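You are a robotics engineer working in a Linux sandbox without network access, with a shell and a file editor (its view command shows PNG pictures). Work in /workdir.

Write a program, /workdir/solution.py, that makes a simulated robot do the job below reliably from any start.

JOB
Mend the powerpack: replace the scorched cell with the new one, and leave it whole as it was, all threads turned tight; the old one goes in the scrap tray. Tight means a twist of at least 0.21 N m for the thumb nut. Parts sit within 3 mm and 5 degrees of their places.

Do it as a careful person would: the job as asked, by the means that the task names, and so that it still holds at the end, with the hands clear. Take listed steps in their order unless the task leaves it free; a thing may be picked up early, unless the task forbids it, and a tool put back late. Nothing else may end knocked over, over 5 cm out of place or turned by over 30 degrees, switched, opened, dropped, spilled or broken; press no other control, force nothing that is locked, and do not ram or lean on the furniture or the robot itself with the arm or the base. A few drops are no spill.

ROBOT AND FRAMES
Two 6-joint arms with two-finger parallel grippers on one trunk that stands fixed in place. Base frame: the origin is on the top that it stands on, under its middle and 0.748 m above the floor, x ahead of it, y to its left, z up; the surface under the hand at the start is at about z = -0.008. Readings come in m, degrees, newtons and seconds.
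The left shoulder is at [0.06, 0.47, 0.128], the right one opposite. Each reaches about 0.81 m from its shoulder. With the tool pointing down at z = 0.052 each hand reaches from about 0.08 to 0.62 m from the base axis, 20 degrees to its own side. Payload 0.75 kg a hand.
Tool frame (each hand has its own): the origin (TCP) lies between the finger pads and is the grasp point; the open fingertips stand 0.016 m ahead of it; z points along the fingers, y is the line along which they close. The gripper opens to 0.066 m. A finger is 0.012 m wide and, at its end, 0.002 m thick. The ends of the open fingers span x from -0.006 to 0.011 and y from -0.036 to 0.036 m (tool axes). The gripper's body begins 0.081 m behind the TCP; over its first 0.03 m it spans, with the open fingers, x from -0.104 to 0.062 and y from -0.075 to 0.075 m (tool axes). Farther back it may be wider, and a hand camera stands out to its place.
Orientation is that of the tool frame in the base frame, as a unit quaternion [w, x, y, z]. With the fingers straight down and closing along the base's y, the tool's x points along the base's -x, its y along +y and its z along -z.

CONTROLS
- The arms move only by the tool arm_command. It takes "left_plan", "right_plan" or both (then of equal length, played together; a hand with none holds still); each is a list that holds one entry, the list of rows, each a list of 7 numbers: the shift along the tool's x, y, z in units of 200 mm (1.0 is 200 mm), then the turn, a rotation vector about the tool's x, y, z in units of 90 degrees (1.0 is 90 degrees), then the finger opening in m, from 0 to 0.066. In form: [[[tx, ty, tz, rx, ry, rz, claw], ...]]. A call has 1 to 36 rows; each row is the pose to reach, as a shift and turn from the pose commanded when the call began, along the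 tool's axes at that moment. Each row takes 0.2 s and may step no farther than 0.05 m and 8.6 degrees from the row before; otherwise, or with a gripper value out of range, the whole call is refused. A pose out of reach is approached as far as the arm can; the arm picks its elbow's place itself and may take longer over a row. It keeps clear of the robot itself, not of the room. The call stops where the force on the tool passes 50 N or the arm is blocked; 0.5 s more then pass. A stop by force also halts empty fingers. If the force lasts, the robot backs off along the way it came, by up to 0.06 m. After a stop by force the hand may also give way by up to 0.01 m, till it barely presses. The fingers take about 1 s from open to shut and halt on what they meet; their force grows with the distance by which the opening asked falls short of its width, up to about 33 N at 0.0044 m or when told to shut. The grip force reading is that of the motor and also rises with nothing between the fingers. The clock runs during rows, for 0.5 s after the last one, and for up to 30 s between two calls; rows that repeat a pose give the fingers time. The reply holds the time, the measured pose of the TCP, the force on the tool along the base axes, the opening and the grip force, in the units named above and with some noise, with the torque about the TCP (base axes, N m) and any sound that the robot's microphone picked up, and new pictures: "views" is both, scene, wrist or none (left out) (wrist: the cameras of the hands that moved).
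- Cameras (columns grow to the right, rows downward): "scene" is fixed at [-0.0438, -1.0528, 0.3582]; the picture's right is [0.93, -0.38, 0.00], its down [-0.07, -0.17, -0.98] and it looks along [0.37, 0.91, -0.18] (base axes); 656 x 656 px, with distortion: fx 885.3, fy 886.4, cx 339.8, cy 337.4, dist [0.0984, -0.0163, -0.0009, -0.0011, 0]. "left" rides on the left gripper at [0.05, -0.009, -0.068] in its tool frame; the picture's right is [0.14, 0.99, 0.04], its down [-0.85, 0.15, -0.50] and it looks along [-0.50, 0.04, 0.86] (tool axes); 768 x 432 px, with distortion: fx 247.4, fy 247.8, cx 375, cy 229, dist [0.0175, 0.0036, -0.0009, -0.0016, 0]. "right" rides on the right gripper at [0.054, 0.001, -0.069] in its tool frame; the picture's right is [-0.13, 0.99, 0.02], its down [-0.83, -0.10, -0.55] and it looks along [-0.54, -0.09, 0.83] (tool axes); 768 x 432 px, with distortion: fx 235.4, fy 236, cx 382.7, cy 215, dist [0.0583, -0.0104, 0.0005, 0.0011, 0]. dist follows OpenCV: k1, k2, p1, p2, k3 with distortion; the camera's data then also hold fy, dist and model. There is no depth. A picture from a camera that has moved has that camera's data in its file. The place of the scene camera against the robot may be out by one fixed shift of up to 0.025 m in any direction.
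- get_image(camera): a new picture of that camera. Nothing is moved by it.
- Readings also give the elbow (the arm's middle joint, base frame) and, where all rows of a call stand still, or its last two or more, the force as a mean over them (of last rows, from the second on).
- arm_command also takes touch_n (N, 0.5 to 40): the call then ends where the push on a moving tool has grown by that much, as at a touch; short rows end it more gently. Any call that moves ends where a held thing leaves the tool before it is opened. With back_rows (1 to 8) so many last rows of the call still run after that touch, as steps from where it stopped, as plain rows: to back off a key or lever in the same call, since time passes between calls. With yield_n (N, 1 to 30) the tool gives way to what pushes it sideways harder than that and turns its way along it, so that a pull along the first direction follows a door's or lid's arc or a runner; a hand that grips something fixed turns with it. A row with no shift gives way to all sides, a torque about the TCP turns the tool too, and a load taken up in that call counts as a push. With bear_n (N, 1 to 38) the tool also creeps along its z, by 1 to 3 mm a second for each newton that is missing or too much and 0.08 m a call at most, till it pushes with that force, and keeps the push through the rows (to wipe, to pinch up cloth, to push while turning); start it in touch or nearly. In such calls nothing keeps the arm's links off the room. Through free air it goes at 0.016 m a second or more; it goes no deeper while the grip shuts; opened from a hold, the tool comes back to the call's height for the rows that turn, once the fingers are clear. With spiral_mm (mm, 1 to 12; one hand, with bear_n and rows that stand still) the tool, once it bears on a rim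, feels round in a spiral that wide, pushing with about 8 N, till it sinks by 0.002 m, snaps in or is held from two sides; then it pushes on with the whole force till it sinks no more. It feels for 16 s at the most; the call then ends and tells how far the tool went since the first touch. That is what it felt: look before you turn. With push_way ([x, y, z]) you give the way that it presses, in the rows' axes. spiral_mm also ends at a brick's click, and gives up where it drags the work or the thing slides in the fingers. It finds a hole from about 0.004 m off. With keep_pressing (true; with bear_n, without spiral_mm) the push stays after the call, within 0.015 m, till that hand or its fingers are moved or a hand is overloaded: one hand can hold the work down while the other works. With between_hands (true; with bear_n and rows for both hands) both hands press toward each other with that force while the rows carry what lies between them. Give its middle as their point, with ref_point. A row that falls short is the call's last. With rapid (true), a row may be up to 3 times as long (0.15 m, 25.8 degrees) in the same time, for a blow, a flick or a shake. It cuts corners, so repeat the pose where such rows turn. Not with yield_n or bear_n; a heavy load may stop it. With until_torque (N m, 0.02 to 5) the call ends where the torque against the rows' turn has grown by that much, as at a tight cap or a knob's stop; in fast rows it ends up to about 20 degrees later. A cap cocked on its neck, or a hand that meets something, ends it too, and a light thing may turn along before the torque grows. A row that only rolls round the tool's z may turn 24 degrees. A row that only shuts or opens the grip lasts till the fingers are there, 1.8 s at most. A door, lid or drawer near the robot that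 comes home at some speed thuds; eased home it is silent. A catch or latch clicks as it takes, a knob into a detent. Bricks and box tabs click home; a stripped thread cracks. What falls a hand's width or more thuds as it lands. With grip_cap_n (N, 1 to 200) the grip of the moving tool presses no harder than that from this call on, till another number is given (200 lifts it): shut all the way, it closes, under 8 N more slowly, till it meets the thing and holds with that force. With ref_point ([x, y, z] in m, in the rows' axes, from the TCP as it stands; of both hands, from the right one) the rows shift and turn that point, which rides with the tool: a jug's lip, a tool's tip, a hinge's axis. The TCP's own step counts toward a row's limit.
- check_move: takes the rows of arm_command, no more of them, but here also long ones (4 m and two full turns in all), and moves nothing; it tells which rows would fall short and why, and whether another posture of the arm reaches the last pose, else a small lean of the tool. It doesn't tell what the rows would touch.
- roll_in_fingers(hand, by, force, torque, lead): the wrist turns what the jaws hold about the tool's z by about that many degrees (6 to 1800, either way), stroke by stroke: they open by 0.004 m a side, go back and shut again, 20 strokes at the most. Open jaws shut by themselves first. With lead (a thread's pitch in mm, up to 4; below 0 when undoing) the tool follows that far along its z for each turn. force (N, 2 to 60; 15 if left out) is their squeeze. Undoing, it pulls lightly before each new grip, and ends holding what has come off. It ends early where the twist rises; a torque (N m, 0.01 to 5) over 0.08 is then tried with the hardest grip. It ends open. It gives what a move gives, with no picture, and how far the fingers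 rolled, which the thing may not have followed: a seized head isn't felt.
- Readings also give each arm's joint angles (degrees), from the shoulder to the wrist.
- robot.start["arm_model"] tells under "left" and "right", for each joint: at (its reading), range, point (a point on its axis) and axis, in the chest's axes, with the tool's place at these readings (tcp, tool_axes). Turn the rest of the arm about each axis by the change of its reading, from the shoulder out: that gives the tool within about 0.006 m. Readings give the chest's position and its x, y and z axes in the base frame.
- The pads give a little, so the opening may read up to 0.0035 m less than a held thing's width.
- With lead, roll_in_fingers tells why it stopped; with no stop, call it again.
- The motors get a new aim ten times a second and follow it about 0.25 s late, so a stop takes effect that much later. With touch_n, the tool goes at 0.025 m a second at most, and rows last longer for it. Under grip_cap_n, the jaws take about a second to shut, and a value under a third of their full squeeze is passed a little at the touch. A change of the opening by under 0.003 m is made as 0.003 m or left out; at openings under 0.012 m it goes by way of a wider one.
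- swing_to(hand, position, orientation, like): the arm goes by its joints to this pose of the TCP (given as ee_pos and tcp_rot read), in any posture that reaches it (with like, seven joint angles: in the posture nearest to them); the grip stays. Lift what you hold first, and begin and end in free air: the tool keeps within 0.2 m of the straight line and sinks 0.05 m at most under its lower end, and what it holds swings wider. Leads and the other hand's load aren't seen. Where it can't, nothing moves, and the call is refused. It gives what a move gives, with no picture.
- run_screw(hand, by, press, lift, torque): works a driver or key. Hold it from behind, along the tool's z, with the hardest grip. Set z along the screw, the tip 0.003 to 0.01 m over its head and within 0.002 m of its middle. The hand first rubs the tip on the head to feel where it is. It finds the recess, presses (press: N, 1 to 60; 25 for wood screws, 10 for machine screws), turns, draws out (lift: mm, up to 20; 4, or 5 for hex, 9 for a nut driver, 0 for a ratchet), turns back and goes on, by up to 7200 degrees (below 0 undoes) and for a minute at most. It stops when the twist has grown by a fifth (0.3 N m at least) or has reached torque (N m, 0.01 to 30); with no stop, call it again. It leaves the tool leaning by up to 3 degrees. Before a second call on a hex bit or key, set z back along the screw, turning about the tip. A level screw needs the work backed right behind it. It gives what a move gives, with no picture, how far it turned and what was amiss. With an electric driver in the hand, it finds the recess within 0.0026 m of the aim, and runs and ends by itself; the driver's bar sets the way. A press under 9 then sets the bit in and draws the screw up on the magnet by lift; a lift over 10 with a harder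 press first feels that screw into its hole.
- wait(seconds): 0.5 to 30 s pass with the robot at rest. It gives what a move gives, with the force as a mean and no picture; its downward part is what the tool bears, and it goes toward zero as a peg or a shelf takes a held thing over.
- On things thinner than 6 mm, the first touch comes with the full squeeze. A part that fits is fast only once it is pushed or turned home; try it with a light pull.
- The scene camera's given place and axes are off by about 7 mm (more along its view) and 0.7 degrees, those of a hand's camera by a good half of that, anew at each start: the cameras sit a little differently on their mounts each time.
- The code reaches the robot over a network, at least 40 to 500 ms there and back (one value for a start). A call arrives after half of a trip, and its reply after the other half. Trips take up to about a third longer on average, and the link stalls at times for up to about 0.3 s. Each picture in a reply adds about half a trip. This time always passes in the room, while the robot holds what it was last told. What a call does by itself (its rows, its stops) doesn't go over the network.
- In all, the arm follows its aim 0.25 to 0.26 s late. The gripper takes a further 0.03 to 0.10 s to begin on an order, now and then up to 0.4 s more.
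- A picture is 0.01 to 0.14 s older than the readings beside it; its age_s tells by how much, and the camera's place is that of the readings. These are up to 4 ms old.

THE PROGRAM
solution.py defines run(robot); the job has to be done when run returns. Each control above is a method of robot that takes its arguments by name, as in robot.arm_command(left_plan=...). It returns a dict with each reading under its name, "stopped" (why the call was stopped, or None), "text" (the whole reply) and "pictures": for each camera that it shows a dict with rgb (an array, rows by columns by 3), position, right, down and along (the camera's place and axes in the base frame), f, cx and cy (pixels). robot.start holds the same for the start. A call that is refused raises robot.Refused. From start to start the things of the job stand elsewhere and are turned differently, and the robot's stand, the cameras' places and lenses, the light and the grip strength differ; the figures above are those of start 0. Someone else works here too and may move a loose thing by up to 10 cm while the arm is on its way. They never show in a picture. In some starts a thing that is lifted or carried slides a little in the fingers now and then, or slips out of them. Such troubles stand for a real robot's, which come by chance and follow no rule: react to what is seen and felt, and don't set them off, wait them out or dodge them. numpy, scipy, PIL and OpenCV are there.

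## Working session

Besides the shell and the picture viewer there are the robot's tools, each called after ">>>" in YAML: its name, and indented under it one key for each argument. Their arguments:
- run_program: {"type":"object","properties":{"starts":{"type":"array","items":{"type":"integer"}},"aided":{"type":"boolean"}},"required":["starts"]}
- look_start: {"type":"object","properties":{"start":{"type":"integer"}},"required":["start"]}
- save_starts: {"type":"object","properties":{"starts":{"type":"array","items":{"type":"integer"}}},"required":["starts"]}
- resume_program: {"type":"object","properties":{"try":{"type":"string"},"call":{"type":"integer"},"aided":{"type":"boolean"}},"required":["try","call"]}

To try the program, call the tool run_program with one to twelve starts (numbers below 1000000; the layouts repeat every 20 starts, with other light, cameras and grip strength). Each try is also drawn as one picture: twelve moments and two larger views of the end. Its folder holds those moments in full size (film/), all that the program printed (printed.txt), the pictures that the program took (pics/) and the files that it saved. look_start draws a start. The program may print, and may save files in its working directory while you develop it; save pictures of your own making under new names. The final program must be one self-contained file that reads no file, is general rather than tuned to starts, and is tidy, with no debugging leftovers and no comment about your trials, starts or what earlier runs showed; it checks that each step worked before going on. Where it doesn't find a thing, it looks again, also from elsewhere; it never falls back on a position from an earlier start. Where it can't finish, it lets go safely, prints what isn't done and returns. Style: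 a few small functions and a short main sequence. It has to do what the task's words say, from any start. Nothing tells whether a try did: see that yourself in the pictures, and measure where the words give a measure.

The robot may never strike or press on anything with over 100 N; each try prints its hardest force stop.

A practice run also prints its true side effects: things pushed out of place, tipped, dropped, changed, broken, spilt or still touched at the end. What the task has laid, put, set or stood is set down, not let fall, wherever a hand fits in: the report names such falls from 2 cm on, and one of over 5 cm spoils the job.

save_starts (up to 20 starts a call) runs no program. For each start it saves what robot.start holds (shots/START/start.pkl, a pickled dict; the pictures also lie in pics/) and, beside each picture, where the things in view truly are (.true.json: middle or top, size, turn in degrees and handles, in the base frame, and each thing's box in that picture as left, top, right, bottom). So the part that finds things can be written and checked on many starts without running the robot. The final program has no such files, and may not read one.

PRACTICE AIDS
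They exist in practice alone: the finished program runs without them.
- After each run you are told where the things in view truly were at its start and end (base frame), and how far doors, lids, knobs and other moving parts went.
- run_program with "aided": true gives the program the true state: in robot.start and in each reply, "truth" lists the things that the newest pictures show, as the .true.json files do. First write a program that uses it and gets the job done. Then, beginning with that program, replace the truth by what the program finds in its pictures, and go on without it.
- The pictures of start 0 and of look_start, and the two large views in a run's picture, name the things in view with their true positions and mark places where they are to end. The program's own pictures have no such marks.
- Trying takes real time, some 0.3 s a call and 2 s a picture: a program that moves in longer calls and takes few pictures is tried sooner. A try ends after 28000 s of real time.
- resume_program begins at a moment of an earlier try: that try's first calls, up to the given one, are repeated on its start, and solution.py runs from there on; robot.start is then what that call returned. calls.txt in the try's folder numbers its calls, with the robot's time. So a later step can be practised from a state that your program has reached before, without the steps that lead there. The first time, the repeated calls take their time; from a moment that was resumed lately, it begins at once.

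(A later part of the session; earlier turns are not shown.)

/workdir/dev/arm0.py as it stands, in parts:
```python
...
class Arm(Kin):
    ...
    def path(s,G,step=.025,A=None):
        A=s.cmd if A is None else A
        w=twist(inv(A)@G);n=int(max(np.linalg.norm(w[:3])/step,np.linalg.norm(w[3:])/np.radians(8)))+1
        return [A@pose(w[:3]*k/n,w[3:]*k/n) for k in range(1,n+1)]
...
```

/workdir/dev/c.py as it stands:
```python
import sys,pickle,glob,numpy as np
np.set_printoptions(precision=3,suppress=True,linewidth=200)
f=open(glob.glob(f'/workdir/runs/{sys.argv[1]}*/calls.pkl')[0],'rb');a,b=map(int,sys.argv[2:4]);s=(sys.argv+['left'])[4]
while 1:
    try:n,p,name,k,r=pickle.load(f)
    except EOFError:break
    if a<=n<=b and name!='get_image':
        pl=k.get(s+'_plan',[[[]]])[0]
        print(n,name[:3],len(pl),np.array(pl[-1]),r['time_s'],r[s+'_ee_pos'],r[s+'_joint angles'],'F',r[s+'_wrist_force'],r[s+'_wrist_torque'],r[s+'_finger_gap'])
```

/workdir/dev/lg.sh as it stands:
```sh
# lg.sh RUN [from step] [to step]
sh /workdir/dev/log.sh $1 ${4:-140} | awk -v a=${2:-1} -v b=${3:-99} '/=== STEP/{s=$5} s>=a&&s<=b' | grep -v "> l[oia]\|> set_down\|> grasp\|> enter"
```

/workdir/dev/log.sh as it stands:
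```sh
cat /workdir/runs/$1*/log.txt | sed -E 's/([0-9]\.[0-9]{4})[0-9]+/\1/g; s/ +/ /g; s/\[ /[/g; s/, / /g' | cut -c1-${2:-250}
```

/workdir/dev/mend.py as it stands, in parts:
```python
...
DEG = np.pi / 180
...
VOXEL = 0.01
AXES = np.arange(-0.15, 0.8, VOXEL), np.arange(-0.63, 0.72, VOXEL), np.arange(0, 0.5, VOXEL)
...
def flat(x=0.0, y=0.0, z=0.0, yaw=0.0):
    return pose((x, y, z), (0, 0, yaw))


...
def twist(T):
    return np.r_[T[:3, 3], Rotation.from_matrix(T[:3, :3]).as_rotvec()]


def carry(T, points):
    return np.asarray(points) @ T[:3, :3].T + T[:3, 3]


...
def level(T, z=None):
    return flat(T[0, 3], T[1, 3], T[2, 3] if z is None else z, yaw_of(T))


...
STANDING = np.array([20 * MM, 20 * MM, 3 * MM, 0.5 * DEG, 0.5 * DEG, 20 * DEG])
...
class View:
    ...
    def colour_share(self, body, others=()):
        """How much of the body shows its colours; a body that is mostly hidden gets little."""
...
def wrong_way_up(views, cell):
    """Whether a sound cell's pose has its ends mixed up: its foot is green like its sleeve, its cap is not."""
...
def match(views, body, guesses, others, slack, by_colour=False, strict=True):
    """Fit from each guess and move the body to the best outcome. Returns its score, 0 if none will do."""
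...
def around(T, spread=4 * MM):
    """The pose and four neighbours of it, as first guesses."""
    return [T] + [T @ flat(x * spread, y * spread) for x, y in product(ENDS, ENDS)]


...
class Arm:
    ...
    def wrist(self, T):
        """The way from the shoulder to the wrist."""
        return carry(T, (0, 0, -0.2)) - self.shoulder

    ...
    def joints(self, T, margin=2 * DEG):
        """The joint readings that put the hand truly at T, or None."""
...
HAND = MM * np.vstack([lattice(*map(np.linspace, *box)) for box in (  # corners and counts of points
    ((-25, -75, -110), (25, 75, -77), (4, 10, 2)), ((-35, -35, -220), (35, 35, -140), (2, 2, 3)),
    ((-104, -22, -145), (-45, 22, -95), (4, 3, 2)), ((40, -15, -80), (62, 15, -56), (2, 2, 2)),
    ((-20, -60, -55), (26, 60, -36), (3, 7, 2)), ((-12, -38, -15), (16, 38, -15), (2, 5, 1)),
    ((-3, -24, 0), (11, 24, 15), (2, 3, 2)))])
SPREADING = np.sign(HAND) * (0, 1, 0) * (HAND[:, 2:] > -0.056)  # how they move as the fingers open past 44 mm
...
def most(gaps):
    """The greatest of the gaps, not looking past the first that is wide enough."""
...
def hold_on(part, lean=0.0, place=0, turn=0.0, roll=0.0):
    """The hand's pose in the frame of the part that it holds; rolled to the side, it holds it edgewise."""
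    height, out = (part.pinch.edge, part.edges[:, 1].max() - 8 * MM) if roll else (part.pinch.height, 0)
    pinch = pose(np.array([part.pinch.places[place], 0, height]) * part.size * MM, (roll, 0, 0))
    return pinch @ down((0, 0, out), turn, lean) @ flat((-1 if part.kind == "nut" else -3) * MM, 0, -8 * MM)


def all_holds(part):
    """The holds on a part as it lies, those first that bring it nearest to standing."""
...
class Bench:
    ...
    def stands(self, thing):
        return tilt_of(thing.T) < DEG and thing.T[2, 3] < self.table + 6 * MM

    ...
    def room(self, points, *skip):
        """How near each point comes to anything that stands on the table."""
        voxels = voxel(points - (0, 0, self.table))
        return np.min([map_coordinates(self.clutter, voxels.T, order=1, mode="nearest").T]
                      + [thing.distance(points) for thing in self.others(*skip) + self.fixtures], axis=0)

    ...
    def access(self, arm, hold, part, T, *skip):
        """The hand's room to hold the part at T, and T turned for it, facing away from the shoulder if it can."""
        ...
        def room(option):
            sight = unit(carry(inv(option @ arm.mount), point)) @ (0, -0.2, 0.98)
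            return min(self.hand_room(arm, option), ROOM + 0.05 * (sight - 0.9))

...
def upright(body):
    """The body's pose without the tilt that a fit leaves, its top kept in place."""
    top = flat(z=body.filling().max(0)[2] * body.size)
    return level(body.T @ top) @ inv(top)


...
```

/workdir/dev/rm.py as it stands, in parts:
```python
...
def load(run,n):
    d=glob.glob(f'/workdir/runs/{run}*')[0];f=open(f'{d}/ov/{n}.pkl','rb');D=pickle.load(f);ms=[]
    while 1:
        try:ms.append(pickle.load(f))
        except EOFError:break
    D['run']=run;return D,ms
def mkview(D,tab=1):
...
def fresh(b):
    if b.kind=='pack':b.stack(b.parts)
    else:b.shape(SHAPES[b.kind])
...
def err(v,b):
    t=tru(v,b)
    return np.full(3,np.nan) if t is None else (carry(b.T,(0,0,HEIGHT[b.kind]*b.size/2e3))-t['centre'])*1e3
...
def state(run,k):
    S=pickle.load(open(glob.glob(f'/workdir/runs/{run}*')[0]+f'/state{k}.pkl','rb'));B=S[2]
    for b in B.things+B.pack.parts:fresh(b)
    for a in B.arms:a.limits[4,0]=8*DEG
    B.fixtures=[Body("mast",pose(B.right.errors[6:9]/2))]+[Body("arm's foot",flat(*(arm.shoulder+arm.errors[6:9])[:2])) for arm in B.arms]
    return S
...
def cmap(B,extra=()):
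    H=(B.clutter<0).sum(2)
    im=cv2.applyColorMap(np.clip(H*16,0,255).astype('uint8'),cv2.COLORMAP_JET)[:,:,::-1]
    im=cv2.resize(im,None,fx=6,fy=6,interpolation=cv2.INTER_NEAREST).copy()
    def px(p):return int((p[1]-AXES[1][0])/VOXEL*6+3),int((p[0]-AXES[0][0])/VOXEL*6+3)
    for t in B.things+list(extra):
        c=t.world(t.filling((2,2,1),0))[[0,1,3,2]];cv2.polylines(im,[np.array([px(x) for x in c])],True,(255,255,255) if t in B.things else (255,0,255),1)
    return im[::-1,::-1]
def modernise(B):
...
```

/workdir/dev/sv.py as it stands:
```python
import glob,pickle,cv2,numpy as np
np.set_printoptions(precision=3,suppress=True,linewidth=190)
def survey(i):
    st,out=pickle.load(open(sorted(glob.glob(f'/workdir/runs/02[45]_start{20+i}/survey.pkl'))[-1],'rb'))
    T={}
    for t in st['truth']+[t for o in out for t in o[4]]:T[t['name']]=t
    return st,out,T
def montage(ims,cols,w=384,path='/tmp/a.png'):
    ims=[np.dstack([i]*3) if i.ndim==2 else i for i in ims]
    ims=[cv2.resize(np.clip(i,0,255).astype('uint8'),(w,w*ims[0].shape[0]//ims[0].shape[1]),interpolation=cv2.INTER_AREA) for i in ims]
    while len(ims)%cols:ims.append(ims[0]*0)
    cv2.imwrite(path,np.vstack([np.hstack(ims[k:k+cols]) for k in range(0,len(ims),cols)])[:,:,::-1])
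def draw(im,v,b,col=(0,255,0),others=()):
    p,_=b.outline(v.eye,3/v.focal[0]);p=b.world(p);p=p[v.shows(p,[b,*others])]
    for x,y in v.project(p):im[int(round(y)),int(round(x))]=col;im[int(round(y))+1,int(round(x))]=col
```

```bash
cd /workdir; sh dev/lg.sh 066_start158 16 16 170 | tail -5; (cd dev; python c.py 066_start158 584 590 | cut -c1-200); echo; sh dev/lg.sh 066_start157 10 10 150 | cut -c1-140; echo; sh dev/lg.sh 066_start167 13 13 150 | cut -c1-140; echo; sh dev/log.sh 066_start164 250 | awk '/=== STEP/{s=$5} s==0'
```

```text
[584 p125] stroke -18 tq 0.07 free -342 [178.5 128.8 133.9 -110.6] gap 0.0253 lag[-1.5 -0.8]
[585 p125] stroke -18 tq 0.04 free -360 [179.5 128.8 133.9 -128.5] gap 0.0253 lag[-1.6 -0.8]
[586 p125] stroke -18 tq 0.15 free -378 [180.4 129.2 133.8 -146.2] gap 0.0253 lag[-1.6 -1. ]
[587 p125] stroke -18 tq 0.35 free -396 [181.2 129.4 133.8 -163.6] gap 0.0253 lag[-1.5 -1.6]
[589 p125] stroke -6 tq 0.29 free -402 [181.8 130. 132.9 -169.7] gap 0.0256 lag[-0.9 -1.3]
584 arm 3 [ 0.  -0.  -0.  -0.  -0.   0.2  0. ] 1735.8 [0.1625, 0.1299, 0.133] [71.2, 2.8, 0.0, 105.1, 3.8, 73.4, -39.7] F [0.5, -1.5, -6.1] [-0.01, 0.29, 0.07] 0.0253
585 arm 3 [-0.    -0.    -0.001 -0.    -0.     0.2    0.   ] 1737.3 [0.1635, 0.1298, 0.133] [71.1, 2.8, 0.0, 105.1, 3.7, 73.4, -57.7] F [1.4, -5.3, -6.1] [0.1, 0.28, 0.04] 0.0253
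586 arm 3 [0.    0.    0.001 0.    0.    0.2   0.   ] 1738.9 [0.1644, 0.1301, 0.1329] [71.0, 2.8, 0.0, 105.1, 3.6, 73.4, -75.5] F [1.0, 0.4, -7.2] [-0.05, 0.23, 0.15] 0.0253
587 arm 3 [0.    0.    0.001 0.    0.    0.2   0.   ] 1740.4 [0.1652, 0.1303, 0.1329] [70.9, 2.8, 0.0, 105.1, 3.5, 73.4, -92.9] F [0.4, -0.5, -6.6] [-0.19, 0.09, 0.35] 0.0253
588 arm 4 [ 0.007 -0.046  0.13   0.051 -0.005  0.064  0.   ] 1742.2 [0.1661, 0.131, 0.1318] [70.8, 2.8, 0.0, 105.3, 3.4, 73.2, -98.8] F [4.4, -6.9, 26.2] [0.25, -0.07, 0.29] 0.0256
589 arm 2 [-0.002  0.038 -0.115 -0.044  0.006  0.003  0.   ] 1743.5 [0.1658, 0.1309, 0.1319] [70.8, 2.8, 0.0, 105.3, 3.5, 73.2, -99.2] F [-0.7, 6.5, -0.2] [0.01, -0.07, 0.26] 0.0256
590 arm 3 [ 0.006 -0.006  0.01   0.002  0.003 -0.015  0.036] 1745.7 [0.1646, 0.1307, 0.1318] [71.0, 2.8, 0.0, 105.3, 3.3, 73.2, -99.0] F [1.1, 1.9, 0.9] [0.12, 0.07, -0.04] 0.0365

[274 p69] === STEP 10 fit_new_cell t801 cpu222
[276 p70] match pack 0.70 c1.00 d [-0.1 -0. 0.1 0. 0. 0. ] err[-4.5 -1.8 2.2] tilt0 
[280 p71] match cell 0.74 c0.75 d [0.1 -0.2 0.2 0. -0. -13.2] err[-1.5 -0.4 4.5] tilt0 
[280 p71] SAID fit new cell: there is no room for the hand
[284 p72] match pack 0.70 c1.00 d [-0. 0. 0. -0. 0. -0.] err[-4.6 -1.6 2.1] tilt0 
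[288 p73] match cell 0.00 c0.00 d [0. 0. 0. 0. 0. -0.] err[-1.4 -0.5 3.8] tilt0 
[288 p73] > seek cell t857
[294 p76] match cell 0.49 c0.67 d [0.1 -0.2 0.2 -0. 0. -9.3] err[-4.2 -1.4 1.4] tilt0 mytilt1
[294 p76] match cell 0.52 c0.67 d [0.1 0.2 -0.2 0.1 -0.2 15.1] err[-4.2 -1.4 1.1] tilt0 mytilt1
[296 p77] match cell 0.66 c0.90 d [-0.1 -1.5 -0.3 -0. -0.1 -6.7] err[-3. -0.7 3.5] tilt0 
[298 p78] match cell 0.00 c0.44 d [-0. -0. 0. 0. 0. 0.] err[-6.2 -6.6 1.8] tilt0 
[298 p78] TROUBLE in grasp the cell has moved
[298 p78] SAID fit new cell: the cell has moved
[301 p79] match pack 0.70 c1.00 d [-0. -0. 0. 0. 0. 0.] err[-4.3 -1.5 2.1] tilt0 
[301 p79] > seek cell t896
[310 p82] match cell 0.69 c0.76 d [-0.3 -0.2 0.3 -0.1 0.1 4.5] err[-3.2 -1. 2.6] tilt0 mytilt0
[310 p82] match cell 0.68 c0.75 d [0. -0. 0.1 -0. 0.1 14.4] err[-3.3 -1. 2.5] tilt0 mytilt0
[312 p83] match cell 0.63 c0.67 d [0.6 -0.3 0.3 -0.1 -0. 6.6] err[-2.7 -0.8 4. ] tilt0 
[314 p84] match cell 0.74 c0.83 d [0.1 0.2 0. -0. -0.1 37.9] err[-1. 0.7 4.1] tilt0 
[319 p84] settle [0.2 -0.3 0. -0.4 0.3 0.3]
[320 p84] dip [-0. 0.3 0.2 -0.1 0.2 0.1] lag0.01
[321 p84] set_claw gap 0.0179
[323 p85] match cell 0.66 c1.00 d [2.8 0.3 -2.9 0.2 -0.6 0. ] err[-4.1 -0.6 2.3] tilt12 
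[323 p85] check_load x3.1 z12.2 pitch-40.3
[323 p85] spot [200. 190. -7.3 -0. 0. 80. ]
[326 p86] match cell 0.66 c1.00 d [0.7 0.1 -0.1 0.6 1.1 0. ] err[-3.2 -3.1 -0.2] tilt3 
[326 p86] check_load x2.7 z12.8 pitch-41.0
[328 p86] dip [-0.3 -0.2 -3.1 0.1 -0.1 -0.1] lag0.48
[334 p87] match cell 0.49 c0.51 d [0. 0.1 -0.3 -0. 0.1 2.1] err[-3.8 -1.7 2.3] tilt0 
[337 p88] match cell 0.57 c0.67 d [-0.1 -0. 0. 0. 0. 0.1] err[-2.9 -1.7 2.4] tilt0 
[338 p88] settle [-0.1 -0.3 -0. -0.4 -0.1 -0.1]
[340 p88] dip [-0.3 0.5 -0.8 -0.2 0.2 0. ] lag0.04
[341 p88] set_claw gap 0.0179
[343 p89] match cell 0.72 c0.67 d [-0.2 0.3 0.9 -0.9 0.2 0. ] err[-3.7 -1.7 2.7] tilt8 
[343 p89] check_load x2.4 z6.1 pitch-0.1
[345 p90] match cell 0.74 c0.55 d [-0.3 0.3 0.1 -1. 0.4 -0. ] err[-3.6 -1.5 3.5] tilt0 
[345 p90] check_load x2.8 z6.0 pitch-0.5
[347 p90] settle [-0.4 -0.2 -0. -0.3 -0.1 -0.1]
[348 p90] slide [-1.1 0.7 -0.7 -0.2 -0.2 -0.1] lag0.15
[349 p90] settle [-0.5 0.2 0. 0.1 0.1 -0.1]
[350 p90] dip [-0.7 1.1 -9.5 0.7 0.4 0.2] lag0.11
[351 p91] match cell 0.72 c0.42 d [-0.3 0.3 0.3 -0.5 -0.3 0. ] err[-4.2 -2.2 2.9] tilt0 
[351 p91] check_load x3.1 z5.7 pitch-0.2
[352 p91] slide [-0.5 0.2 0.1 0.3 0. 0.2] lag-0.26
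[353 p91] dip [-0.2 0.7 -0.2 0.6 0.4 0.1] lag1.31

[375 p93] === STEP 13 put_on board t1040 cpu239
[378 p94] match pack 0.94 c1.00 d [-0. 0. 0. 0. 0. -0.] err[-4.5 -3.9 1.4] tilt0 
[380 p95] match board 0.71 c0.67 d [0. 0. -0. 0.1 -0. -0. ] err[0.3 -7. 1.2] tilt0 
[382 p96] match board 0.76 c0.79 d [-0. 0. -0. 0. 0. -0.] err[0.2 -6.7 2.8] tilt0 
[388 p96] settle [-0.2 -0.2 0. -0.3 -0.2 -0. ]
[391 p96] dip [0.5 -0.4 -0.2 -0.3 -0.4 -0.1] lag0.14
[392 p96] set_claw gap 0.0208
[393 p97] match board 0.75 c0.18 d [1.1 -0.6 -1. -0.1 -0.5 0.1] err[1.2 -6.2 1.2] tilt0 
[393 p97] match board 0.73 c0.18 d [1.1 -0.6 -1. -0.1 -0.5 0.1] err[1.2 -6.2 1.2] tilt0 
[395 p98] match board 0.72 c0.27 d [0.4 -0. -0.2 0.1 -0. 0.3] err[0.3 -6.2 3.4] tilt9 
[395 p98] check_load x-16.8 z8.1 pitch-0.3
[397 p99] match board 0.66 c0.18 d [0.2 0. -0.1 0.2 -0.1 0.2] err[-4.7 -4.5 2.3] tilt0 
[397 p99] check_load x-17.0 z8.2 pitch-0.3
[398 p99] settle [-0.1 -0.6 0. 0. -0.1 -0.1]
[399 p99] dip [-0.2 0.3 -9.7 1.1 0.2 -0.2] lag-0.13
[400 p100] match board 0.00 c0.18 d [0. 0. 0. -0. -0. -0.] err[-4.4 -4.7 6.4] tilt5 
[400 p100] check_load x-17.0 z8.2 pitch-0.3
[401 p100] slide [1.2 -0.5 5.7 -0.2 -0.3 -0. ] lag0.17
[402 p100] dip [1.4 -0.7 13.1 -0.4 -0.3 -0. ] lag3.10
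[402 p100] TROUBLE in set_down the board does not come to rest where it should
[402 p100] SAID put on board: the board does not come to rest where it should
[403 p100] slide [1. -0.5 -0.4 0.1 -0. 0.2] lag-2.38
[404 p101] match board 0.67 c0.09 d [0. -0. 1.1 0.1 -3. 0. ] err[-4.7 -4.2 3.1] tilt3 
[404 p101] check_load x-16.8 z7.1 pitch2.7
[404 p101] spot [280. 320. -0.5 0. 0. 0. ]
[406 p102] match board 0.72 c0.27 d [-0.1 -0.1 -0. -0. -0. 0. ] err[0.7 -6.2 3. ] tilt9 
[406 p102] check_load x-16.7 z7.1 pitch2.7
[408 p102] dip [-0. -1. -0.1 -0. -0. 0.2] lag1.27
[412 p103] match pack 0.97 c1.00 d [-0. 0. 0. 0. 0. 0.] err[-4.9 -4.5 1.7] tilt0 
[414 p104] match board 0.72 c0.67 d [-0. 0. -0. 0.1 -0. -0. ] err[0.7 -6.3 1. ] tilt0 
[416 p105] match board 0.77 c0.78 d [-0. -0. 0. 0. 0. 0.] err[0.4 -6.2 2.6] tilt0 
[422 p105] settle [0.3 -0.2 0. 0.2 -0.3 0.1]
[424 p105] dip [0.6 -0.4 -1.4 0.3 -0.3 0.2] lag-0.18
[425 p105] set_claw gap 0.0208
[426 p106] match board 0.75 c0.18 d [1.1 -0.6 -0.9 -0.2 -0.5 0.2] err[1.5 -5.8 1.1] tilt0 
[426 p106] match board 0.72 c0.18 d [1.6 -0.5 -1.3 0. -0.6 0.2] err[2. -5.7 0.5] tilt0 
[428 p107] match board 0.73 c0.27 d [0.3 -0.2 -0.1 -0.2 -0.1 0. ] err[-0.4 -6.7 2.8] tilt9 
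[428 p107] check_load x-16.6 z6.7 pitch-0.2
[430 p108] match board 0.64 c0.18 d [0.3 -0.1 -0.2 -0. -0.1 0. ] err[-4.7 -4.6 2.8] tilt0 
[430 p108] check_load x-16.9 z6.9 pitch-0.1
[432 p108] settle [-0.3 0.2 0. 0.4 0. -0. ]
[433 p108] dip [-0.2 -0.4 -7.5 1.2 0.2 0. ] lag-0.05
[434 p109] match board 0.70 c0.27 d [0.2 -0.1 -0.2 0. -0. 0. ] err[-4.5 -4.4 2.5] tilt1 
[434 p109] check_load x-17.1 z7.1 pitch-0.1
[435 p109] slide [-0.1 -0.8 0.2 0.1 -0.2 0.1] lag-0.37
[436 p109] dip [0.1 -1. -0.4 1.1 0.3 0.2] lag1.13

[0 p0] === STEP 0 survey t0 cpu0
[25 p10] place_camera [45.7 6.8 -66. ] given [46.5 4.8 -67.4]
[46 p20] place_camera [49.1 -5.6 -66.6] given [55.2 -4.3 -72. ]
[46 p20] adjust left [1.3 1.4 1.6 1.6 2.3 1. ]
[46 p20] calibrate [0. -0.1 0.1 -1.9 0.2 -6.1] [-0. -0. 0.5 0.3 -0. -0. ] [0. -0.2 0. ] s0.989 [278.4 266. -5.2 0. 0. -45.3] err[0.4 3. 1.8] tilt0 [0.982]
[46 p20] adjust left [1.3 1.4 1.6 1.7 2.5 1.2 2.3 0.9]
[46 p20] calibrate [0. -0.3 0.2 -2. 0.2 -6.2] [0. -0. 0.4 0.1 -0.1 0.2] [-0. -0.2 0. ] s0.989 [278.4 266.9 -4.9 0. 0. -45.3] err[0.4 3.9 2.1] tilt0 [0.982]
[46 p20] TROUBLE in calibrate the right camera does not see the pack
[46 p20] SAID survey: the right camera does not see the pack
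[71 p30] place_camera [45.8 6.8 -65.9] given [46.5 4.8 -67.4]
[92 p40] place_camera [49.1 -5.8 -66.5] given [55.2 -4.3 -72. ]
[92 p40] adjust left [1.1 1.1 1. 1. ]
[92 p40] calibrate [0. -0.1 0.1 -2.2 0.3 -5.9] [-0. -0. 0.3 0.3 0. -0. ] [0.1 -0.2 0. ] s0.986 [279.5 268.1 -3.7 0. 0. -45. ] err[1.5 5.1 3.3] tilt0 [0.982]
[92 p40] adjust left [1.6 1.6 1.1 2.3 14.1 2. 2.1 1.3]
[92 p40] adjust left [1.1 1.7 1.4 1.4 1.2 2. 1. ]
[92 p40] calibrate [-0. -0.2 -0.2 -2.1 0.7 -6.2] [0. 0. 0.2 0.2 -0.1 0.1] [0. -0.2 0. ] s0.985 [278.6 268.1 -1.9 0. 0. -45.2] err[0.6 5.1 5.1] tilt0 [0.982]
[92 p40] adjust right [1.1 1.7 0.9]
[92 p40] calibrate [-0.1 0.3 -0.7 -0.3 1.6 -4. ] [1.4 1.4 0.6 -0.3 0. 0. ] [-0.1 -0. -0. ] s0.985 [278.6 268.1 -1.9 0. 0. -45.2] err[0.6 5.1 5.1] tilt0 [0.982]
[92 p40] adjust right [3.1 1.7 0.9 2. 1. ]
[92 p40] calibrate [-0.4 0.2 -1. -0.2 2.1 -4.4] [1.9 2.7 2.1 0.1 0.2 0. ] [-0. 0.1 -0. ] s0.985 [278.6 268.1 -1.9 0. 0. -45.2] err[0.6 5.1 5.1] tilt0 [0.982]
[110 p49] adjust left [1.4 1.8 1.3 1.6 17.5 1.5 2.3 1.8 1.1 1.6 0.7 1.6 0.8 2.4 2.3 0.8 1.6]
[110 p49] adjust left [1.2 2. 1.5 1.2 0.9 2.2 1.5 1.1 1.3 0.6 1.4 0.9 2.4 2.1 1.1 1.8]
[110 p49] calibrate [-0. -0.2 0.2 -2. 0.2 -6.3] [0. 0. 0.4 -0. -0.1 0.3] [-0.1 -0.2 0. ] s0.987 [278.6 267.3 -5. 0. 0. -45.4] err[0.6 4.3 2. ] tilt0 [0.982]
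[110 p49] adjust right [3.6 2. 1. 1.9 1. ]
[110 p49] calibrate [-0.6 0.1 -0.6 -0.1 2. -4.6] [1.6 2.8 2.1 0.2 0.2 0. ] [-0. 0.1 -0. ] s0.987 [278.6 267.3 -5. 0. 0. -45.4] err[0.6 4.3 2. ] tilt0 [0.982]
[110 p49] discover tray [228.1 -14.3 -5. 0. 0. 0.4]
[110 p49] discover cell [301.2 121.2 -5. 0. 0. -36.8]
```

```bash
cd /workdir/dev; python sheet.py 066_start157:71,73,77,78,83,84; cat sheet.py; cat rm.py; cat dmap.py
```

```text
import sys,glob,cv2,numpy as np
ims=[]
for a in sys.argv[1:]:
    r,ns=a.split(':');d=glob.glob(f'/workdir/runs/{r}*')[0]
    for n in ns.split(','):
        im=cv2.imread(f'{d}/ov/{n}.jpg')
        if im is None:
            import pickle;im=cv2.imdecode(pickle.load(open(f'{d}/ov/{n}.pkl','rb'))['png'],1)[:,:,::-1].copy()
        im=cv2.resize(im,(512,288),interpolation=cv2.INTER_AREA);cv2.putText(im,n,(5,20),0,.6,(0,255,255),2);ims.append(im)
while len(ims)%3:ims.append(ims[0]*0)
cv2.imwrite('/tmp/a.png',np.vstack([np.hstack(ims[i:i+3]) for i in range(0,len(ims),3)]))
"""offline re-match harness"""
import sys,os
from sv import *
import mend
from mend import *
np.set_printoptions(precision=1)
NAMES={'pack':'base','old cell':'scorch'}
def load(run,n):
    d=glob.glob(f'/workdir/runs/{run}*')[0];f=open(f'{d}/ov/{n}.pkl','rb');D=pickle.load(f);ms=[]
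    while 1:
        try:ms.append(pickle.load(f))
        except EOFError:break
    D['run']=run;return D,ms
def mkview(D,tab=1):
    v=View(dict(D['pic'],rgb=cv2.imdecode(D['png'],1)),D['T']);v.q,v.gap,v.truth,v.hand=D['q'],D['gap'],D['truth'],D['hand']
    v.blinds=[Body('fingers',D['hand'],pieces=fingers(D['gap'])[0])]
    if tab:
        key=D['run'],D['side']
        if D.get('table') is None and key not in TAB:
            r={'030':'028','033':'032'}.get(D['run'],D['run']);TAB[key]=table_colour([mkview(d,0) for d,_ in[load(r,n) for n in range(1,19)] if d['side']==D['side']])
        v.table=TAB[key] if D.get('table') is None else D['table']
    return v
TAB={}
def fresh(b):
    if b.kind=='pack':b.stack(b.parts)
    else:b.shape(SHAPES[b.kind])
def matches(run,kinds):
    d=glob.glob(f'/workdir/runs/{run}*')[0]
    for n in sorted(int(os.path.basename(p)[:-4]) for p in glob.glob(d+'/ov/*.pkl')):
        D,ms=load(run,n)
        for m in ms:
            if m[0].kind in kinds:yield n,mkview(D),m
def tru(v,b):
    ts=[t for t in v.truth if NAMES.get(b.kind,b.kind) in t['name']]
    return min(ts,key=lambda t:norm(t['centre'][:2]-b.T[:2,3])) if ts else None
def err(v,b):
    t=tru(v,b)
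    return np.full(3,np.nan) if t is None else (carry(b.T,(0,0,HEIGHT[b.kind]*b.size/2e3))-t['centre'])*1e3
HEIGHT={'pack':129.5,'cell':65,'old cell':65,'nut':16.5,'bar':8,'pad':10,'board':13,'hood':99,'handle':34,'tray':29}
def state(run,k):
    S=pickle.load(open(glob.glob(f'/workdir/runs/{run}*')[0]+f'/state{k}.pkl','rb'));B=S[2]
    for b in B.things+B.pack.parts:fresh(b)
    for a in B.arms:a.limits[4,0]=8*DEG
    B.fixtures=[Body("mast",pose(B.right.errors[6:9]/2))]+[Body("arm's foot",flat(*(arm.shoulder+arm.errors[6:9])[:2])) for arm in B.arms]
    return S
def recarve(run):
    n,p,B=state(run,1);B.carve([mkview(load(run,k)[0]) for k in range(1,p+1)]);return B.clutter.astype('float32')
def cmap(B,extra=()):
    H=(B.clutter<0).sum(2)
    im=cv2.applyColorMap(np.clip(H*16,0,255).astype('uint8'),cv2.COLORMAP_JET)[:,:,::-1]
    im=cv2.resize(im,None,fx=6,fy=6,interpolation=cv2.INTER_NEAREST).copy()
    def px(p):return int((p[1]-AXES[1][0])/VOXEL*6+3),int((p[0]-AXES[0][0])/VOXEL*6+3)
    for t in B.things+list(extra):
        c=t.world(t.filling((2,2,1),0))[[0,1,3,2]];cv2.polylines(im,[np.array([px(x) for x in c])],True,(255,255,255) if t in B.things else (255,0,255),1)
    return im[::-1,::-1]
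def modernise(B):
    if not hasattr(B,'snags'):B.snags=[]
    n=len(AXES[1])-B.clutter.shape[1]
    if n:B.clutter=np.pad(B.clutter,((0,0),(0,n),(0,0)),mode='edge')
    g=B.open_ground()
    for b in B.things+B.pack.parts:
        if b.kind not in('pack','tray'):b.ground=g
    return B
from rm import *
ims=[]
for a in sys.argv[1:]:
    B=pickle.load(open(f'/tmp/dry/{a}.pkl','rb'));im=cmap(B).copy();cv2.putText(im,a,(20,40),0,1,(255,255,255),2);ims.append(im)
while len(ims)%2:ims.append(ims[0]*0)
cv2.imwrite('/tmp/a.png',np.vstack([np.hstack(ims[i:i+2]) for i in range(0,len(ims),2)])[:,:,::-1])
```

View /tmp/a.png

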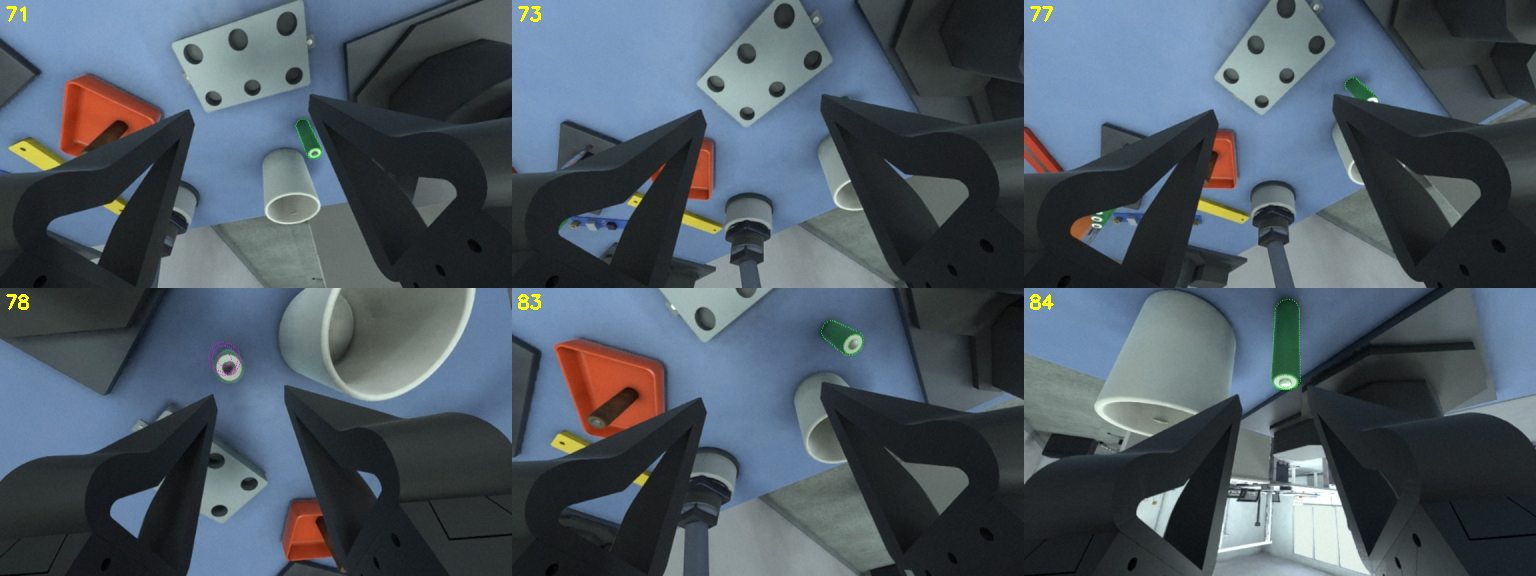

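```bash
cd /workdir/dev; cat > /tmp/t.py <<'E'
import sys; sys.path.insert(0,'/workdir/dev')
from rm import *
n,p,B=state('066_start157',10)
D,ms=load('066_start157',71)
part=B.new;part.T=upright(ms[-1][0]);print(twist(part.T)*1e3,B.table,B.stands(part))
users=[(a,h) for h in all_holds(part) for a in B.arms]
for T in (part.T,level(part.T,B.table)):
    print([(a.side[0],k//2,round(B.access(a,h,part,T)[0]*1e3,1)) for k,(a,h) in enumerate(users) if B.access(a,h,part,T)[0]>0])
n,p,B2=state('066_start157',11)
im=np.hstack([cmap(B),cmap(B2)]);cv2.imwrite('/tmp/a.png',im[:,:,::-1])
B.clutter=B2.clutter
print([(a.side[0],k//2,round(B.access(a,h,part,T)[0]*1e3,1)) for k,(a,h) in enumerate(users) if B.access(a,h,part,T)[0]>0])
D,ms=load('066_start157',78);v=mkview(D);b=ms[-1][0];T0=b.T
for g in (around(T0),):
    print(match([v],b,g,[],STANDING),err(v,b),v.colour_share(b),wrong_way_up([v],b))
    print(match([v],b,g,[],STANDING,True),err(v,b),v.colour_share(b))
E
python /tmp/t.py
```

```text
[  71.6 -294.5   -6.     0.     0.   847.7] -0.006776518637098963 True
[('r', 6, np.float64(0.9)), ('r', 7, np.float64(0.9))]
[('r', 6, np.float64(0.9)), ('r', 7, np.float64(0.9))]
[('r', 6, np.float64(0.9)), ('r', 7, np.float64(0.9))]
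0.7027269185297941 [-3.6 -1.5  1.2] 0.0 False
0.0 [-3.6 -1.5  1.2] 0.0
```

View /tmp/a.png

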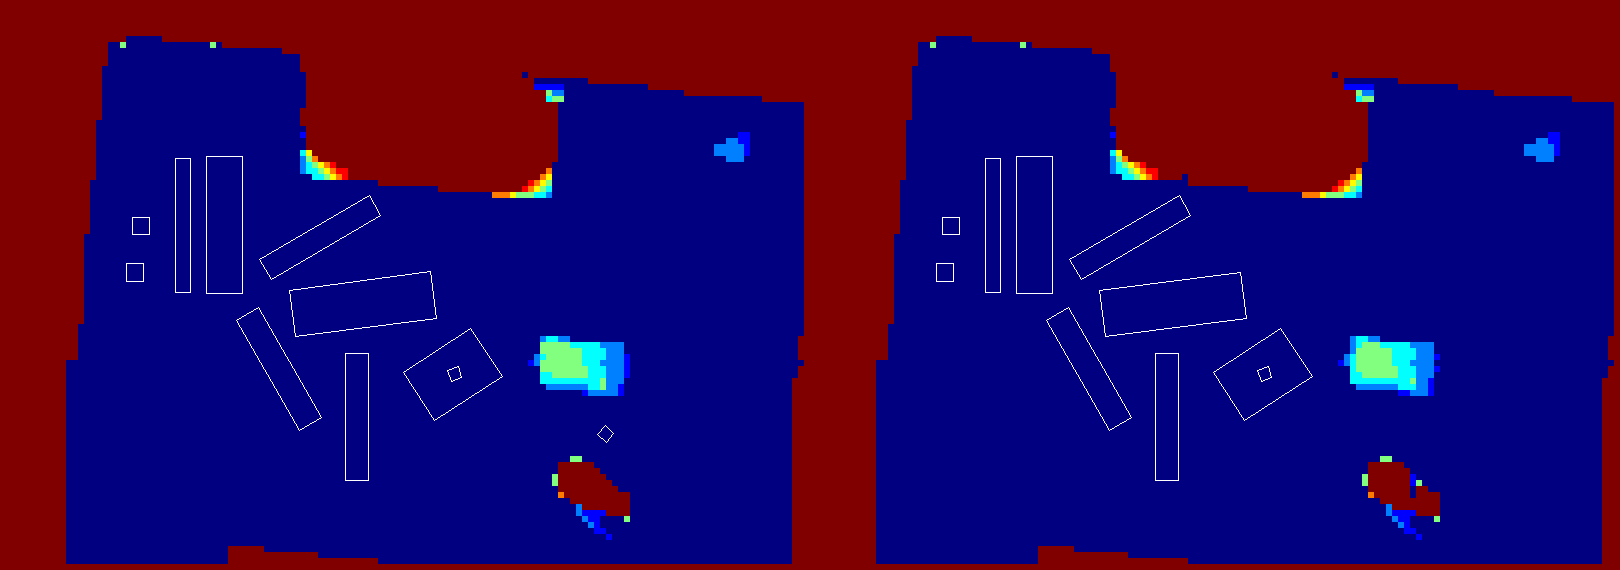

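```bash
cd /workdir/dev; cat > /tmp/t.py <<'E'
import sys; sys.path.insert(0,'/workdir/dev')
from rm import *
n,p,B=state('066_start157',10)
part=B.new;part.T=flat(.0716,-.2945,B.table);a=B.right
print(np.degrees(a.limits).round().tolist())
for lean in (25,-25,45,-45,65):
    o=[]
    for yaw in range(0,360,10):
        T=part.T@flat(yaw=yaw*DEG)@hold_on(part,lean*DEG);w=a.wrist(T)
        if norm(w[:2])<.24:continue
        q=a.joints(T,-90*DEG)
        P=carry(T,HAND+(-.004)*SPREADING);r=B.room(P,part);k=r.argmin()
        ok=a.joints(T,8*DEG) is not None
        print(lean,yaw,f'r{norm(w[:2]):.3f}',ok,None if q is None else np.degrees(q).round(),f'room {r[k]*1e3:.0f} at',(P[k]*1e3).round(),(HAND[k]*1e3).round())
E
python /tmp/t.py | cut -c1-170
```

```text
[[-175.0, 175.0], [-104.0, 70.0], [2.0, 178.0], [-175.0, 175.0], [8.0, 126.0], [-175.0, 175.0]]
25 220 r0.243 True [  70.   -7.  140.   16.   68. -157.] room 6 at [  31. -230.  129.] [-25. -75. -77.]
25 230 r0.250 True [  73.   -6.  139.   13.   70. -162.] room -4 at [  21. -238.  129.] [-25. -75. -77.]
25 240 r0.255 False [  77.   -5.  138.   10.   70. -167.] room -5 at [  19. -236.  159.] [ -25.  -75. -110.]
25 250 r0.259 False [  80.   -4.  137.    7.   71. -172.] room -5 at [   9. -246.  159.] [ -25.  -75. -110.]
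25 260 r0.261 False [  83.   -4.  136.    4.   71. -178.] room -5 at [   2. -257.  159.] [ -25.  -75. -110.]
25 270 r0.261 False [ 86.  -4. 136.   1.  71. 177.] room -5 at [  -3. -270.  159.] [ -25.  -75. -110.]
25 280 r0.260 False [ 90.  -4. 137.  -1.  71. 172.] room -5 at [  -7. -283.  159.] [ -25.  -75. -110.]
25 290 r0.256 True [ 93.  -5. 137.  -4.  71. 167.] room -5 at [ -12. -283.  152.] [  -8.  -75. -110.]
25 300 r0.251 True [ 96.  -6. 138.  -7.  70. 162.] room -5 at [ -13. -298.  152.] [  -8.  -75. -110.]
25 310 r0.245 True [ 99.  -7. 140. -10.  69. 156.] room -5 at [ -21. -301.  145.] [   8.  -75. -110.]
-25 40 r0.248 True [ 70.  -6. 139.  16.  68.  23.] room 9 at [  34. -253.   90.] [ 26.  60. -36.]
-25 50 r0.255 True [ 73.  -5. 138.  13.  69.  18.] room -1 at [  24. -234.  127.] [ 25.  75. -77.]
-25 60 r0.260 True [ 76.  -4. 137.  10.  70.  13.] room -5 at [  15. -243.  127.] [ 25.  75. -77.]
-25 70 r0.264 True [ 80.  -3. 136.   7.  71.   7.] room -5 at [  17. -225.  113.] [ -8.  75. -77.]
-25 80 r0.266 True [ 83.  -3. 136.   4.  71.   2.] room -5 at [   8. -221.  106.] [-25.  75. -77.]
-25 90 r0.267 True [ 86.  -3. 136.   2.  71.  -3.] room -5 at [  13. -233.  106.] [-25.  58. -77.]
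-25 100 r0.265 True [ 90.  -3. 136.  -1.  71.  -8.] room -5 at [  18. -228.  136.] [ -25.   42. -110.]
-25 110 r0.262 True [ 93.  -4. 137.  -4.  70. -13.] room -5 at [   7. -238.  136.] [ -25.   42. -110.]
-25 120 r0.256 True [ 96.  -4. 138.  -7.  69. -18.] room -5 at [  12. -242.  136.] [ -25.   25. -110.]
-25 130 r0.250 True [100.  -6. 139. -10.  68. -23.] room -5 at [  17. -242.  136.] [ -25.    8. -110.]
-25 140 r0.241 True [103.  -7. 141. -13.  67. -28.] room -5 at [  19. -240.  136.] [ -25.   -8. -110.]
45 190 r0.253 True [  51.    2.  140.   32.   75. -155.] room -3 at [ 171. -262.   61.] [ 62. -15. -80.]
45 200 r0.269 True [  56.    4.  137.   28.   78. -158.] room -4 at [ 158. -279.   44.] [ 62.  15. -56.]
45 210 r0.284 True [  60.    6.  134.   24.   80. -161.] room -4 at [ 169. -256.   61.] [ 62.  15. -80.]
45 220 r0.296 True [  64.    8.  132.   20.   82. -164.] room 4 at [ 161. -239.   61.] [ 62.  15. -80.]
45 230 r0.305 False [  69.    9.  130.   17.   83. -168.] room 3 at [ 145. -294.   55.] [ 26.  60. -36.]
45 240 r0.313 False [  73.   10.  128.   13.   85. -171.] room 2 at [  27. -222.  120.] [-25. -75. -77.]
45 250 r0.318 False [  78.   11.  127.    9.   86. -175.] room -5 at [  15. -231.  120.] [-25. -75. -77.]
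45 260 r0.321 False [  82.   11.  126.    5.   86. -178.] room -5 at [   5. -242.  120.] [-25. -75. -77.]
45 270 r0.321 False [ 87.  11. 126.   1.  86. 178.] room -5 at [  -3. -231.  144.] [ -25.  -75. -110.]
45 280 r0.319 False [ 91.  11. 127.  -3.  86. 174.] room -5 at [ -13. -245.  144.] [ -25.  -75. -110.]
45 290 r0.314 False [ 96.  10. 128.  -7.  85. 171.] room -5 at [ -21. -260.  144.] [ -25.  -75. -110.]
45 300 r0.307 False [100.   9. 129. -10.  84. 167.] room -5 at [ -25. -277.  144.] [ -25.  -75. -110.]
45 310 r0.298 True [105.   8. 131. -14.  82. 164.] room -5 at [ -27. -294.  144.] [ -25.  -75. -110.]
45 320 r0.287 True [109.   7. 134. -18.  80. 161.] room -5 at [ -15. -298.  144.] [ -25.  -58. -110.]
45 330 r0.273 True [114.   5. 137. -22.  78. 158.] room -5 at [  12. -270.  144.] [ -25.   -8. -110.]
45 340 r0.257 True [118.   2. 140. -26.  75. 155.] room -5 at [  15. -265.  144.] [ -25.    8. -110.]
-45 10 r0.256 True [ 51.   3. 140.  32.  75.  24.] room -5 at [ 218. -269.   38.] [-104.    0.  -95.]
-45 20 r0.273 True [ 55.   6. 137.  28.  77.  21.] room -5 at [ 219. -264.   38.] [-104.  -22.  -95.]
-45 30 r0.287 True [ 59.   8. 134.  24.  79.  18.] room -5 at [ 211. -239.   38.] [-104.  -22.  -95.]
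-45 40 r0.299 True [ 64.   9. 131.  20.  81.  15.] room -5 at [ 199. -216.   38.] [-104.  -22.  -95.]
-45 50 r0.309 True [ 69.  11. 129.  16.  83.  12.] room -5 at [ 184. -195.   38.] [-104.  -22.  -95.]
-45 60 r0.317 True [ 73.  12. 127.  13.  84.   9.] room 5 at [  29. -218.  116.] [ 25.  75. -77.]
-45 70 r0.322 True [ 78.  12. 126.   9.  85.   5.] room -5 at [  16. -227.  116.] [ 25.  75. -77.]
-45 80 r0.325 True [ 82.  13. 126.   5.  86.   2.] room -5 at [   8. -226.  104.] [  8.  75. -77.]
-45 90 r0.325 True [ 87.  13. 126.   1.  86.  -2.] room -5 at [  13. -226.   93.] [ -8.  58. -77.]
-45 100 r0.323 True [ 91.  12. 126.  -3.  85.  -6.] room -5 at [  17. -223.   81.] [-25.  42. -77.]
-45 110 r0.318 True [ 96.  12. 127.  -7.  84.  -9.] room -5 at [   5. -234.   81.] [-25.  42. -77.]
-45 120 r0.311 True [101.  11. 129. -10.  83. -13.] room -5 at [  10. -238.   81.] [-25.  25. -77.]
-45 130 r0.302 True [105.   9. 131. -14.  82. -16.] room -5 at [  -1. -221.  104.] [ -25.    8. -110.]
-45 140 r0.290 True [110.   8. 133. -18.  80. -19.] room -5 at [  -2. -222.  104.] [ -25.   -8. -110.]
-45 150 r0.277 True [114.   6. 136. -22.  77. -22.] room -5 at [  -5. -221.  104.] [ -25.  -25. -110.]
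-45 160 r0.261 True [119.   4. 139. -26.  75. -24.] room -5 at [ -11. -220.  104.] [ -25.  -42. -110.]
-45 170 r0.243 True [123.   1. 143. -29.  72. -27.] room -5 at [   3. -223.   81.] [-25. -58. -77.]
65 0 r0.248 True [134.  13. 143. -38.  81. 163.] room -5 at [ -24. -303.  116.] [ -25.   -8. -110.]
65 170 r0.243 True [  35.   13.  144.   44.   81. -164.] room -5 at [ 156. -294.   14.] [ 62. -15. -56.]
65 180 r0.265 True [  40.   15.  139.   39.   84. -164.] room -5 at [ 176. -279.   24.] [ 62. -15. -80.]
65 190 r0.286 True [  46.   18.  135.   35.   87. -164.] room -5 at [ 172. -262.   24.] [ 62. -15. -80.]
65 200 r0.304 True [  51.   19.  131.   31.   90. -165.] room -5 at [ 165. -245.   24.] [ 62. -15. -80.]
65 210 r0.321 True [  56.   21.  128.   27.   92. -167.] room -5 at [ 170. -255.   24.] [ 62.  15. -80.]
65 220 r0.334 False [  61.   23.  124.   23.   95. -169.] room -5 at [ 161. -239.   24.] [ 62.  15. -80.]
65 230 r0.345 False [  66.   24.  122.   18.   97. -171.] room -4 at [ 150. -224.   24.] [ 62.  15. -80.]
65 240 r0.354 False [  72.   25.  120.   14.   98. -173.] room -5 at [ 180. -257.   57.] [ 25.  75. -77.]
65 250 r0.360 False [  77.   26.  119.   10.   99. -176.] room -5 at [ 172. -239.   57.] [ 25.  75. -77.]
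65 260 r0.363 False [  82.   26.  118.    5.  100. -179.] room -5 at [  23. -246.   59.] [  3. -60. -36.]
65 270 r0.363 False [ 87.  26. 118.   1. 100. 178.] room -5 at [  -3. -229.  102.] [-25. -75. -77.]
65 280 r0.361 False [ 92.  26. 119.  -4. 100. 175.] room -5 at [ -14. -243.  102.] [-25. -75. -77.]
65 290 r0.356 False [ 97.  25. 120.  -8.  98. 173.] room -5 at [ -21. -259.  102.] [-25. -75. -77.]
65 300 r0.348 False [103.  24. 122. -12.  97. 170.] room -5 at [ -26. -276.  102.] [-25. -75. -77.]
65 310 r0.337 False [108.  23. 124. -17.  95. 168.] room -5 at [ -47. -270.  116.] [ -25.  -75. -110.]
65 320 r0.324 True [113.  21. 127. -21.  93. 166.] room -5 at [ -49. -291.  116.] [ -25.  -75. -110.]
65 330 r0.309 True [118.  20. 131. -25.  90. 165.] room -5 at [ -48. -312.  116.] [ -25.  -75. -110.]
65 340 r0.291 True [123.  18. 134. -29.  87. 164.] room -5 at [ -38. -317.  116.] [ -25.  -58. -110.]
65 350 r0.271 True [129.  16. 139. -33.  84. 163.] room -5 at [ -26. -303.  116.] [ -25.  -25. -110.]
```

```bash
cd /workdir/dev; cat > t_island.py <<'E'
from rm import *
from scipy.ndimage import label,maximum
out=[]
for d in sorted(glob.glob('/workdir/runs/0[56]*/state1.pkl')):
    r=d.split('/')[3]
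    if not os.path.exists(d.replace('state1','state0')) or int(r[:3])<55:continue
    try:n,p,B=state(r+'/',1) if 0 else pickle.load(open(d,'rb'))
    except Exception as e:print(r,e);continue
    for b in B.things+B.pack.parts:fresh(b)
    modernise(B);part=B.new
    users=[(a,h) for h in all_holds(part)[:15:3] for a in B.arms]
    best=lambda:most(B.access(a,h,part,part.T)[0] for a,h in users)*1e3
    a=best();H=(B.clutter<0).sum(2)*.01
    L,k=label(H>0);W=2*maximum(distance_transform_edt(H>0,VOXEL),L,np.arange(k+1));M=maximum(H,L,np.arange(k+1))
    H2=np.minimum(H,np.maximum(1.5*W[L],.11))
    B.clutter=distance_transform_edt(AXES[2]>=H2[...,None],VOXEL)-VOXEL/2
    out.append((int(r[9:])%20,r,round(a),round(best()),[(round(w*100),round(m*100)) for w,m in zip(W,M) if m>.08]))
for o in sorted(out):print(*o)
E
python t_island.py
```

```text
Traceback (most recent call last):
  File "/workdir/dev/t_island.py", line 10, in <module>
    modernise(B);part=B.new
    ~~~~~~~~~^^^
  File "/workdir/dev/rm.py", line 60, in modernise
    g=B.open_ground()
  File "/workdir/dev/mend.py", line 1053, in open_ground
    off_robot = np.min([fixture.distance(places) for fixture in self.fixtures], axis=0) > 0
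                        ~~~~~~~~~~~~~~~~^^^^^^^^
  File "/workdir/dev/mend.py", line 291, in distance
    return self.size * np.min([norm(points - points.clip(*box), axis=-1) for box in self.boxes], axis=0)
                                                                                    ^^^^^^^^^^
AttributeError: 'Body' object has no attribute 'boxes'
```

```bash
cd /workdir/dev; sed -i 's/for b in B.things+B.pack.parts:fresh(b)/for b in B.things+B.pack.parts+B.fixtures:fresh(b)/' t_island.py; python t_island.py 2>&1 | tail -70
```

```text
0 059_start80 23 23 [(45, 50), (6, 14)]
0 063_start120 33 33 [(48, 50), (6, 14)]
0 066_start160 23 23 [(48, 50), (6, 14)]
1 056_start61 27 27 [(58, 50), (7, 20)]
1 062_start101 24 24 [(54, 50), (7, 50)]
1 064_start141 29 29 [(56, 50), (8, 50)]
2 062_start102 38 38 [(36, 50), (7, 50)]
2 064_start142 31 31 [(37, 50), (6, 50)]
3 055_start63 24 24 [(58, 50)]
3 062_start103 22 22 [(58, 50)]
3 064_start143 23 23 [(58, 50)]
4 059_start84 26 26 [(25, 50)]
4 063_start124 29 29 [(25, 50)]
4 066_start164 36 36 [(25, 50)]
5 062_start105 38 38 [(48, 50), (7, 50)]
5 064_start145 38 38 [(47, 50), (8, 50)]
6 055_start66 9 9 [(67, 50)]
6 063_start126 8 8 [(67, 50)]
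6 066_start166 8 8 [(67, 50)]
7 059_start87 24 24 [(33, 50)]
7 063_start127 23 23 [(36, 50)]
7 066_start167 22 22 [(44, 50)]
8 055_start68 27 27 [(48, 50)]
8 062_start108 24 24 [(46, 50)]
8 064_start148 28 28 [(48, 50)]
9 056_start69 40 40 [(49, 50), (7, 50)]
9 063_start129 39 39 [(57, 50), (7, 18)]
10 056_start70 31 31 [(56, 50)]
10 059_start90 23 23 [(56, 50)]
10 063_start130 29 29 [(56, 50)]
11 056_start71 26 26 [(39, 50)]
11 062_start111 26 26 [(39, 50), (21, 50)]
11 064_start151 23 23 [(39, 50)]
12 055_start72 23 23 [(33, 50), (7, 50)]
12 063_start132 14 14 [(34, 50), (8, 50)]
13 056_start73 25 25 [(42, 50), (7, 50)]
13 059_start93 26 26 [(43, 50), (6, 50)]
13 063_start133 23 23 [(42, 50), (7, 50), (22, 50)]
14 056_start74 34 34 [(31, 50), (6, 14)]
14 062_start114 32 32 [(31, 50), (4, 14)]
14 064_start154 36 36 [(52, 50), (4, 20)]
15 059_start95 24 24 [(58, 50)]
15 064_start155 23 23 [(58, 50)]
16 059_start96 22 22 [(37, 50), (7, 50)]
16 066_start156 25 23 [(37, 50), (6, 50)]
17 055_start77 6 6 [(43, 50), (7, 50), (9, 10)]
17 062_start117 4 4 [(44, 50), (7, 50)]
17 066_start157 1 2 [(43, 50), (7, 50)]
18 056_start78 23 23 [(50, 50), (6, 14)]
18 066_start158 34 28 [(50, 50), (6, 14)]
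19 056_start79 40 40 [(37, 50), (8, 50)]
19 059_start99 37 37 [(47, 50), (8, 50)]
19 066_start159 35 35 [(38, 50), (7, 50)]
```

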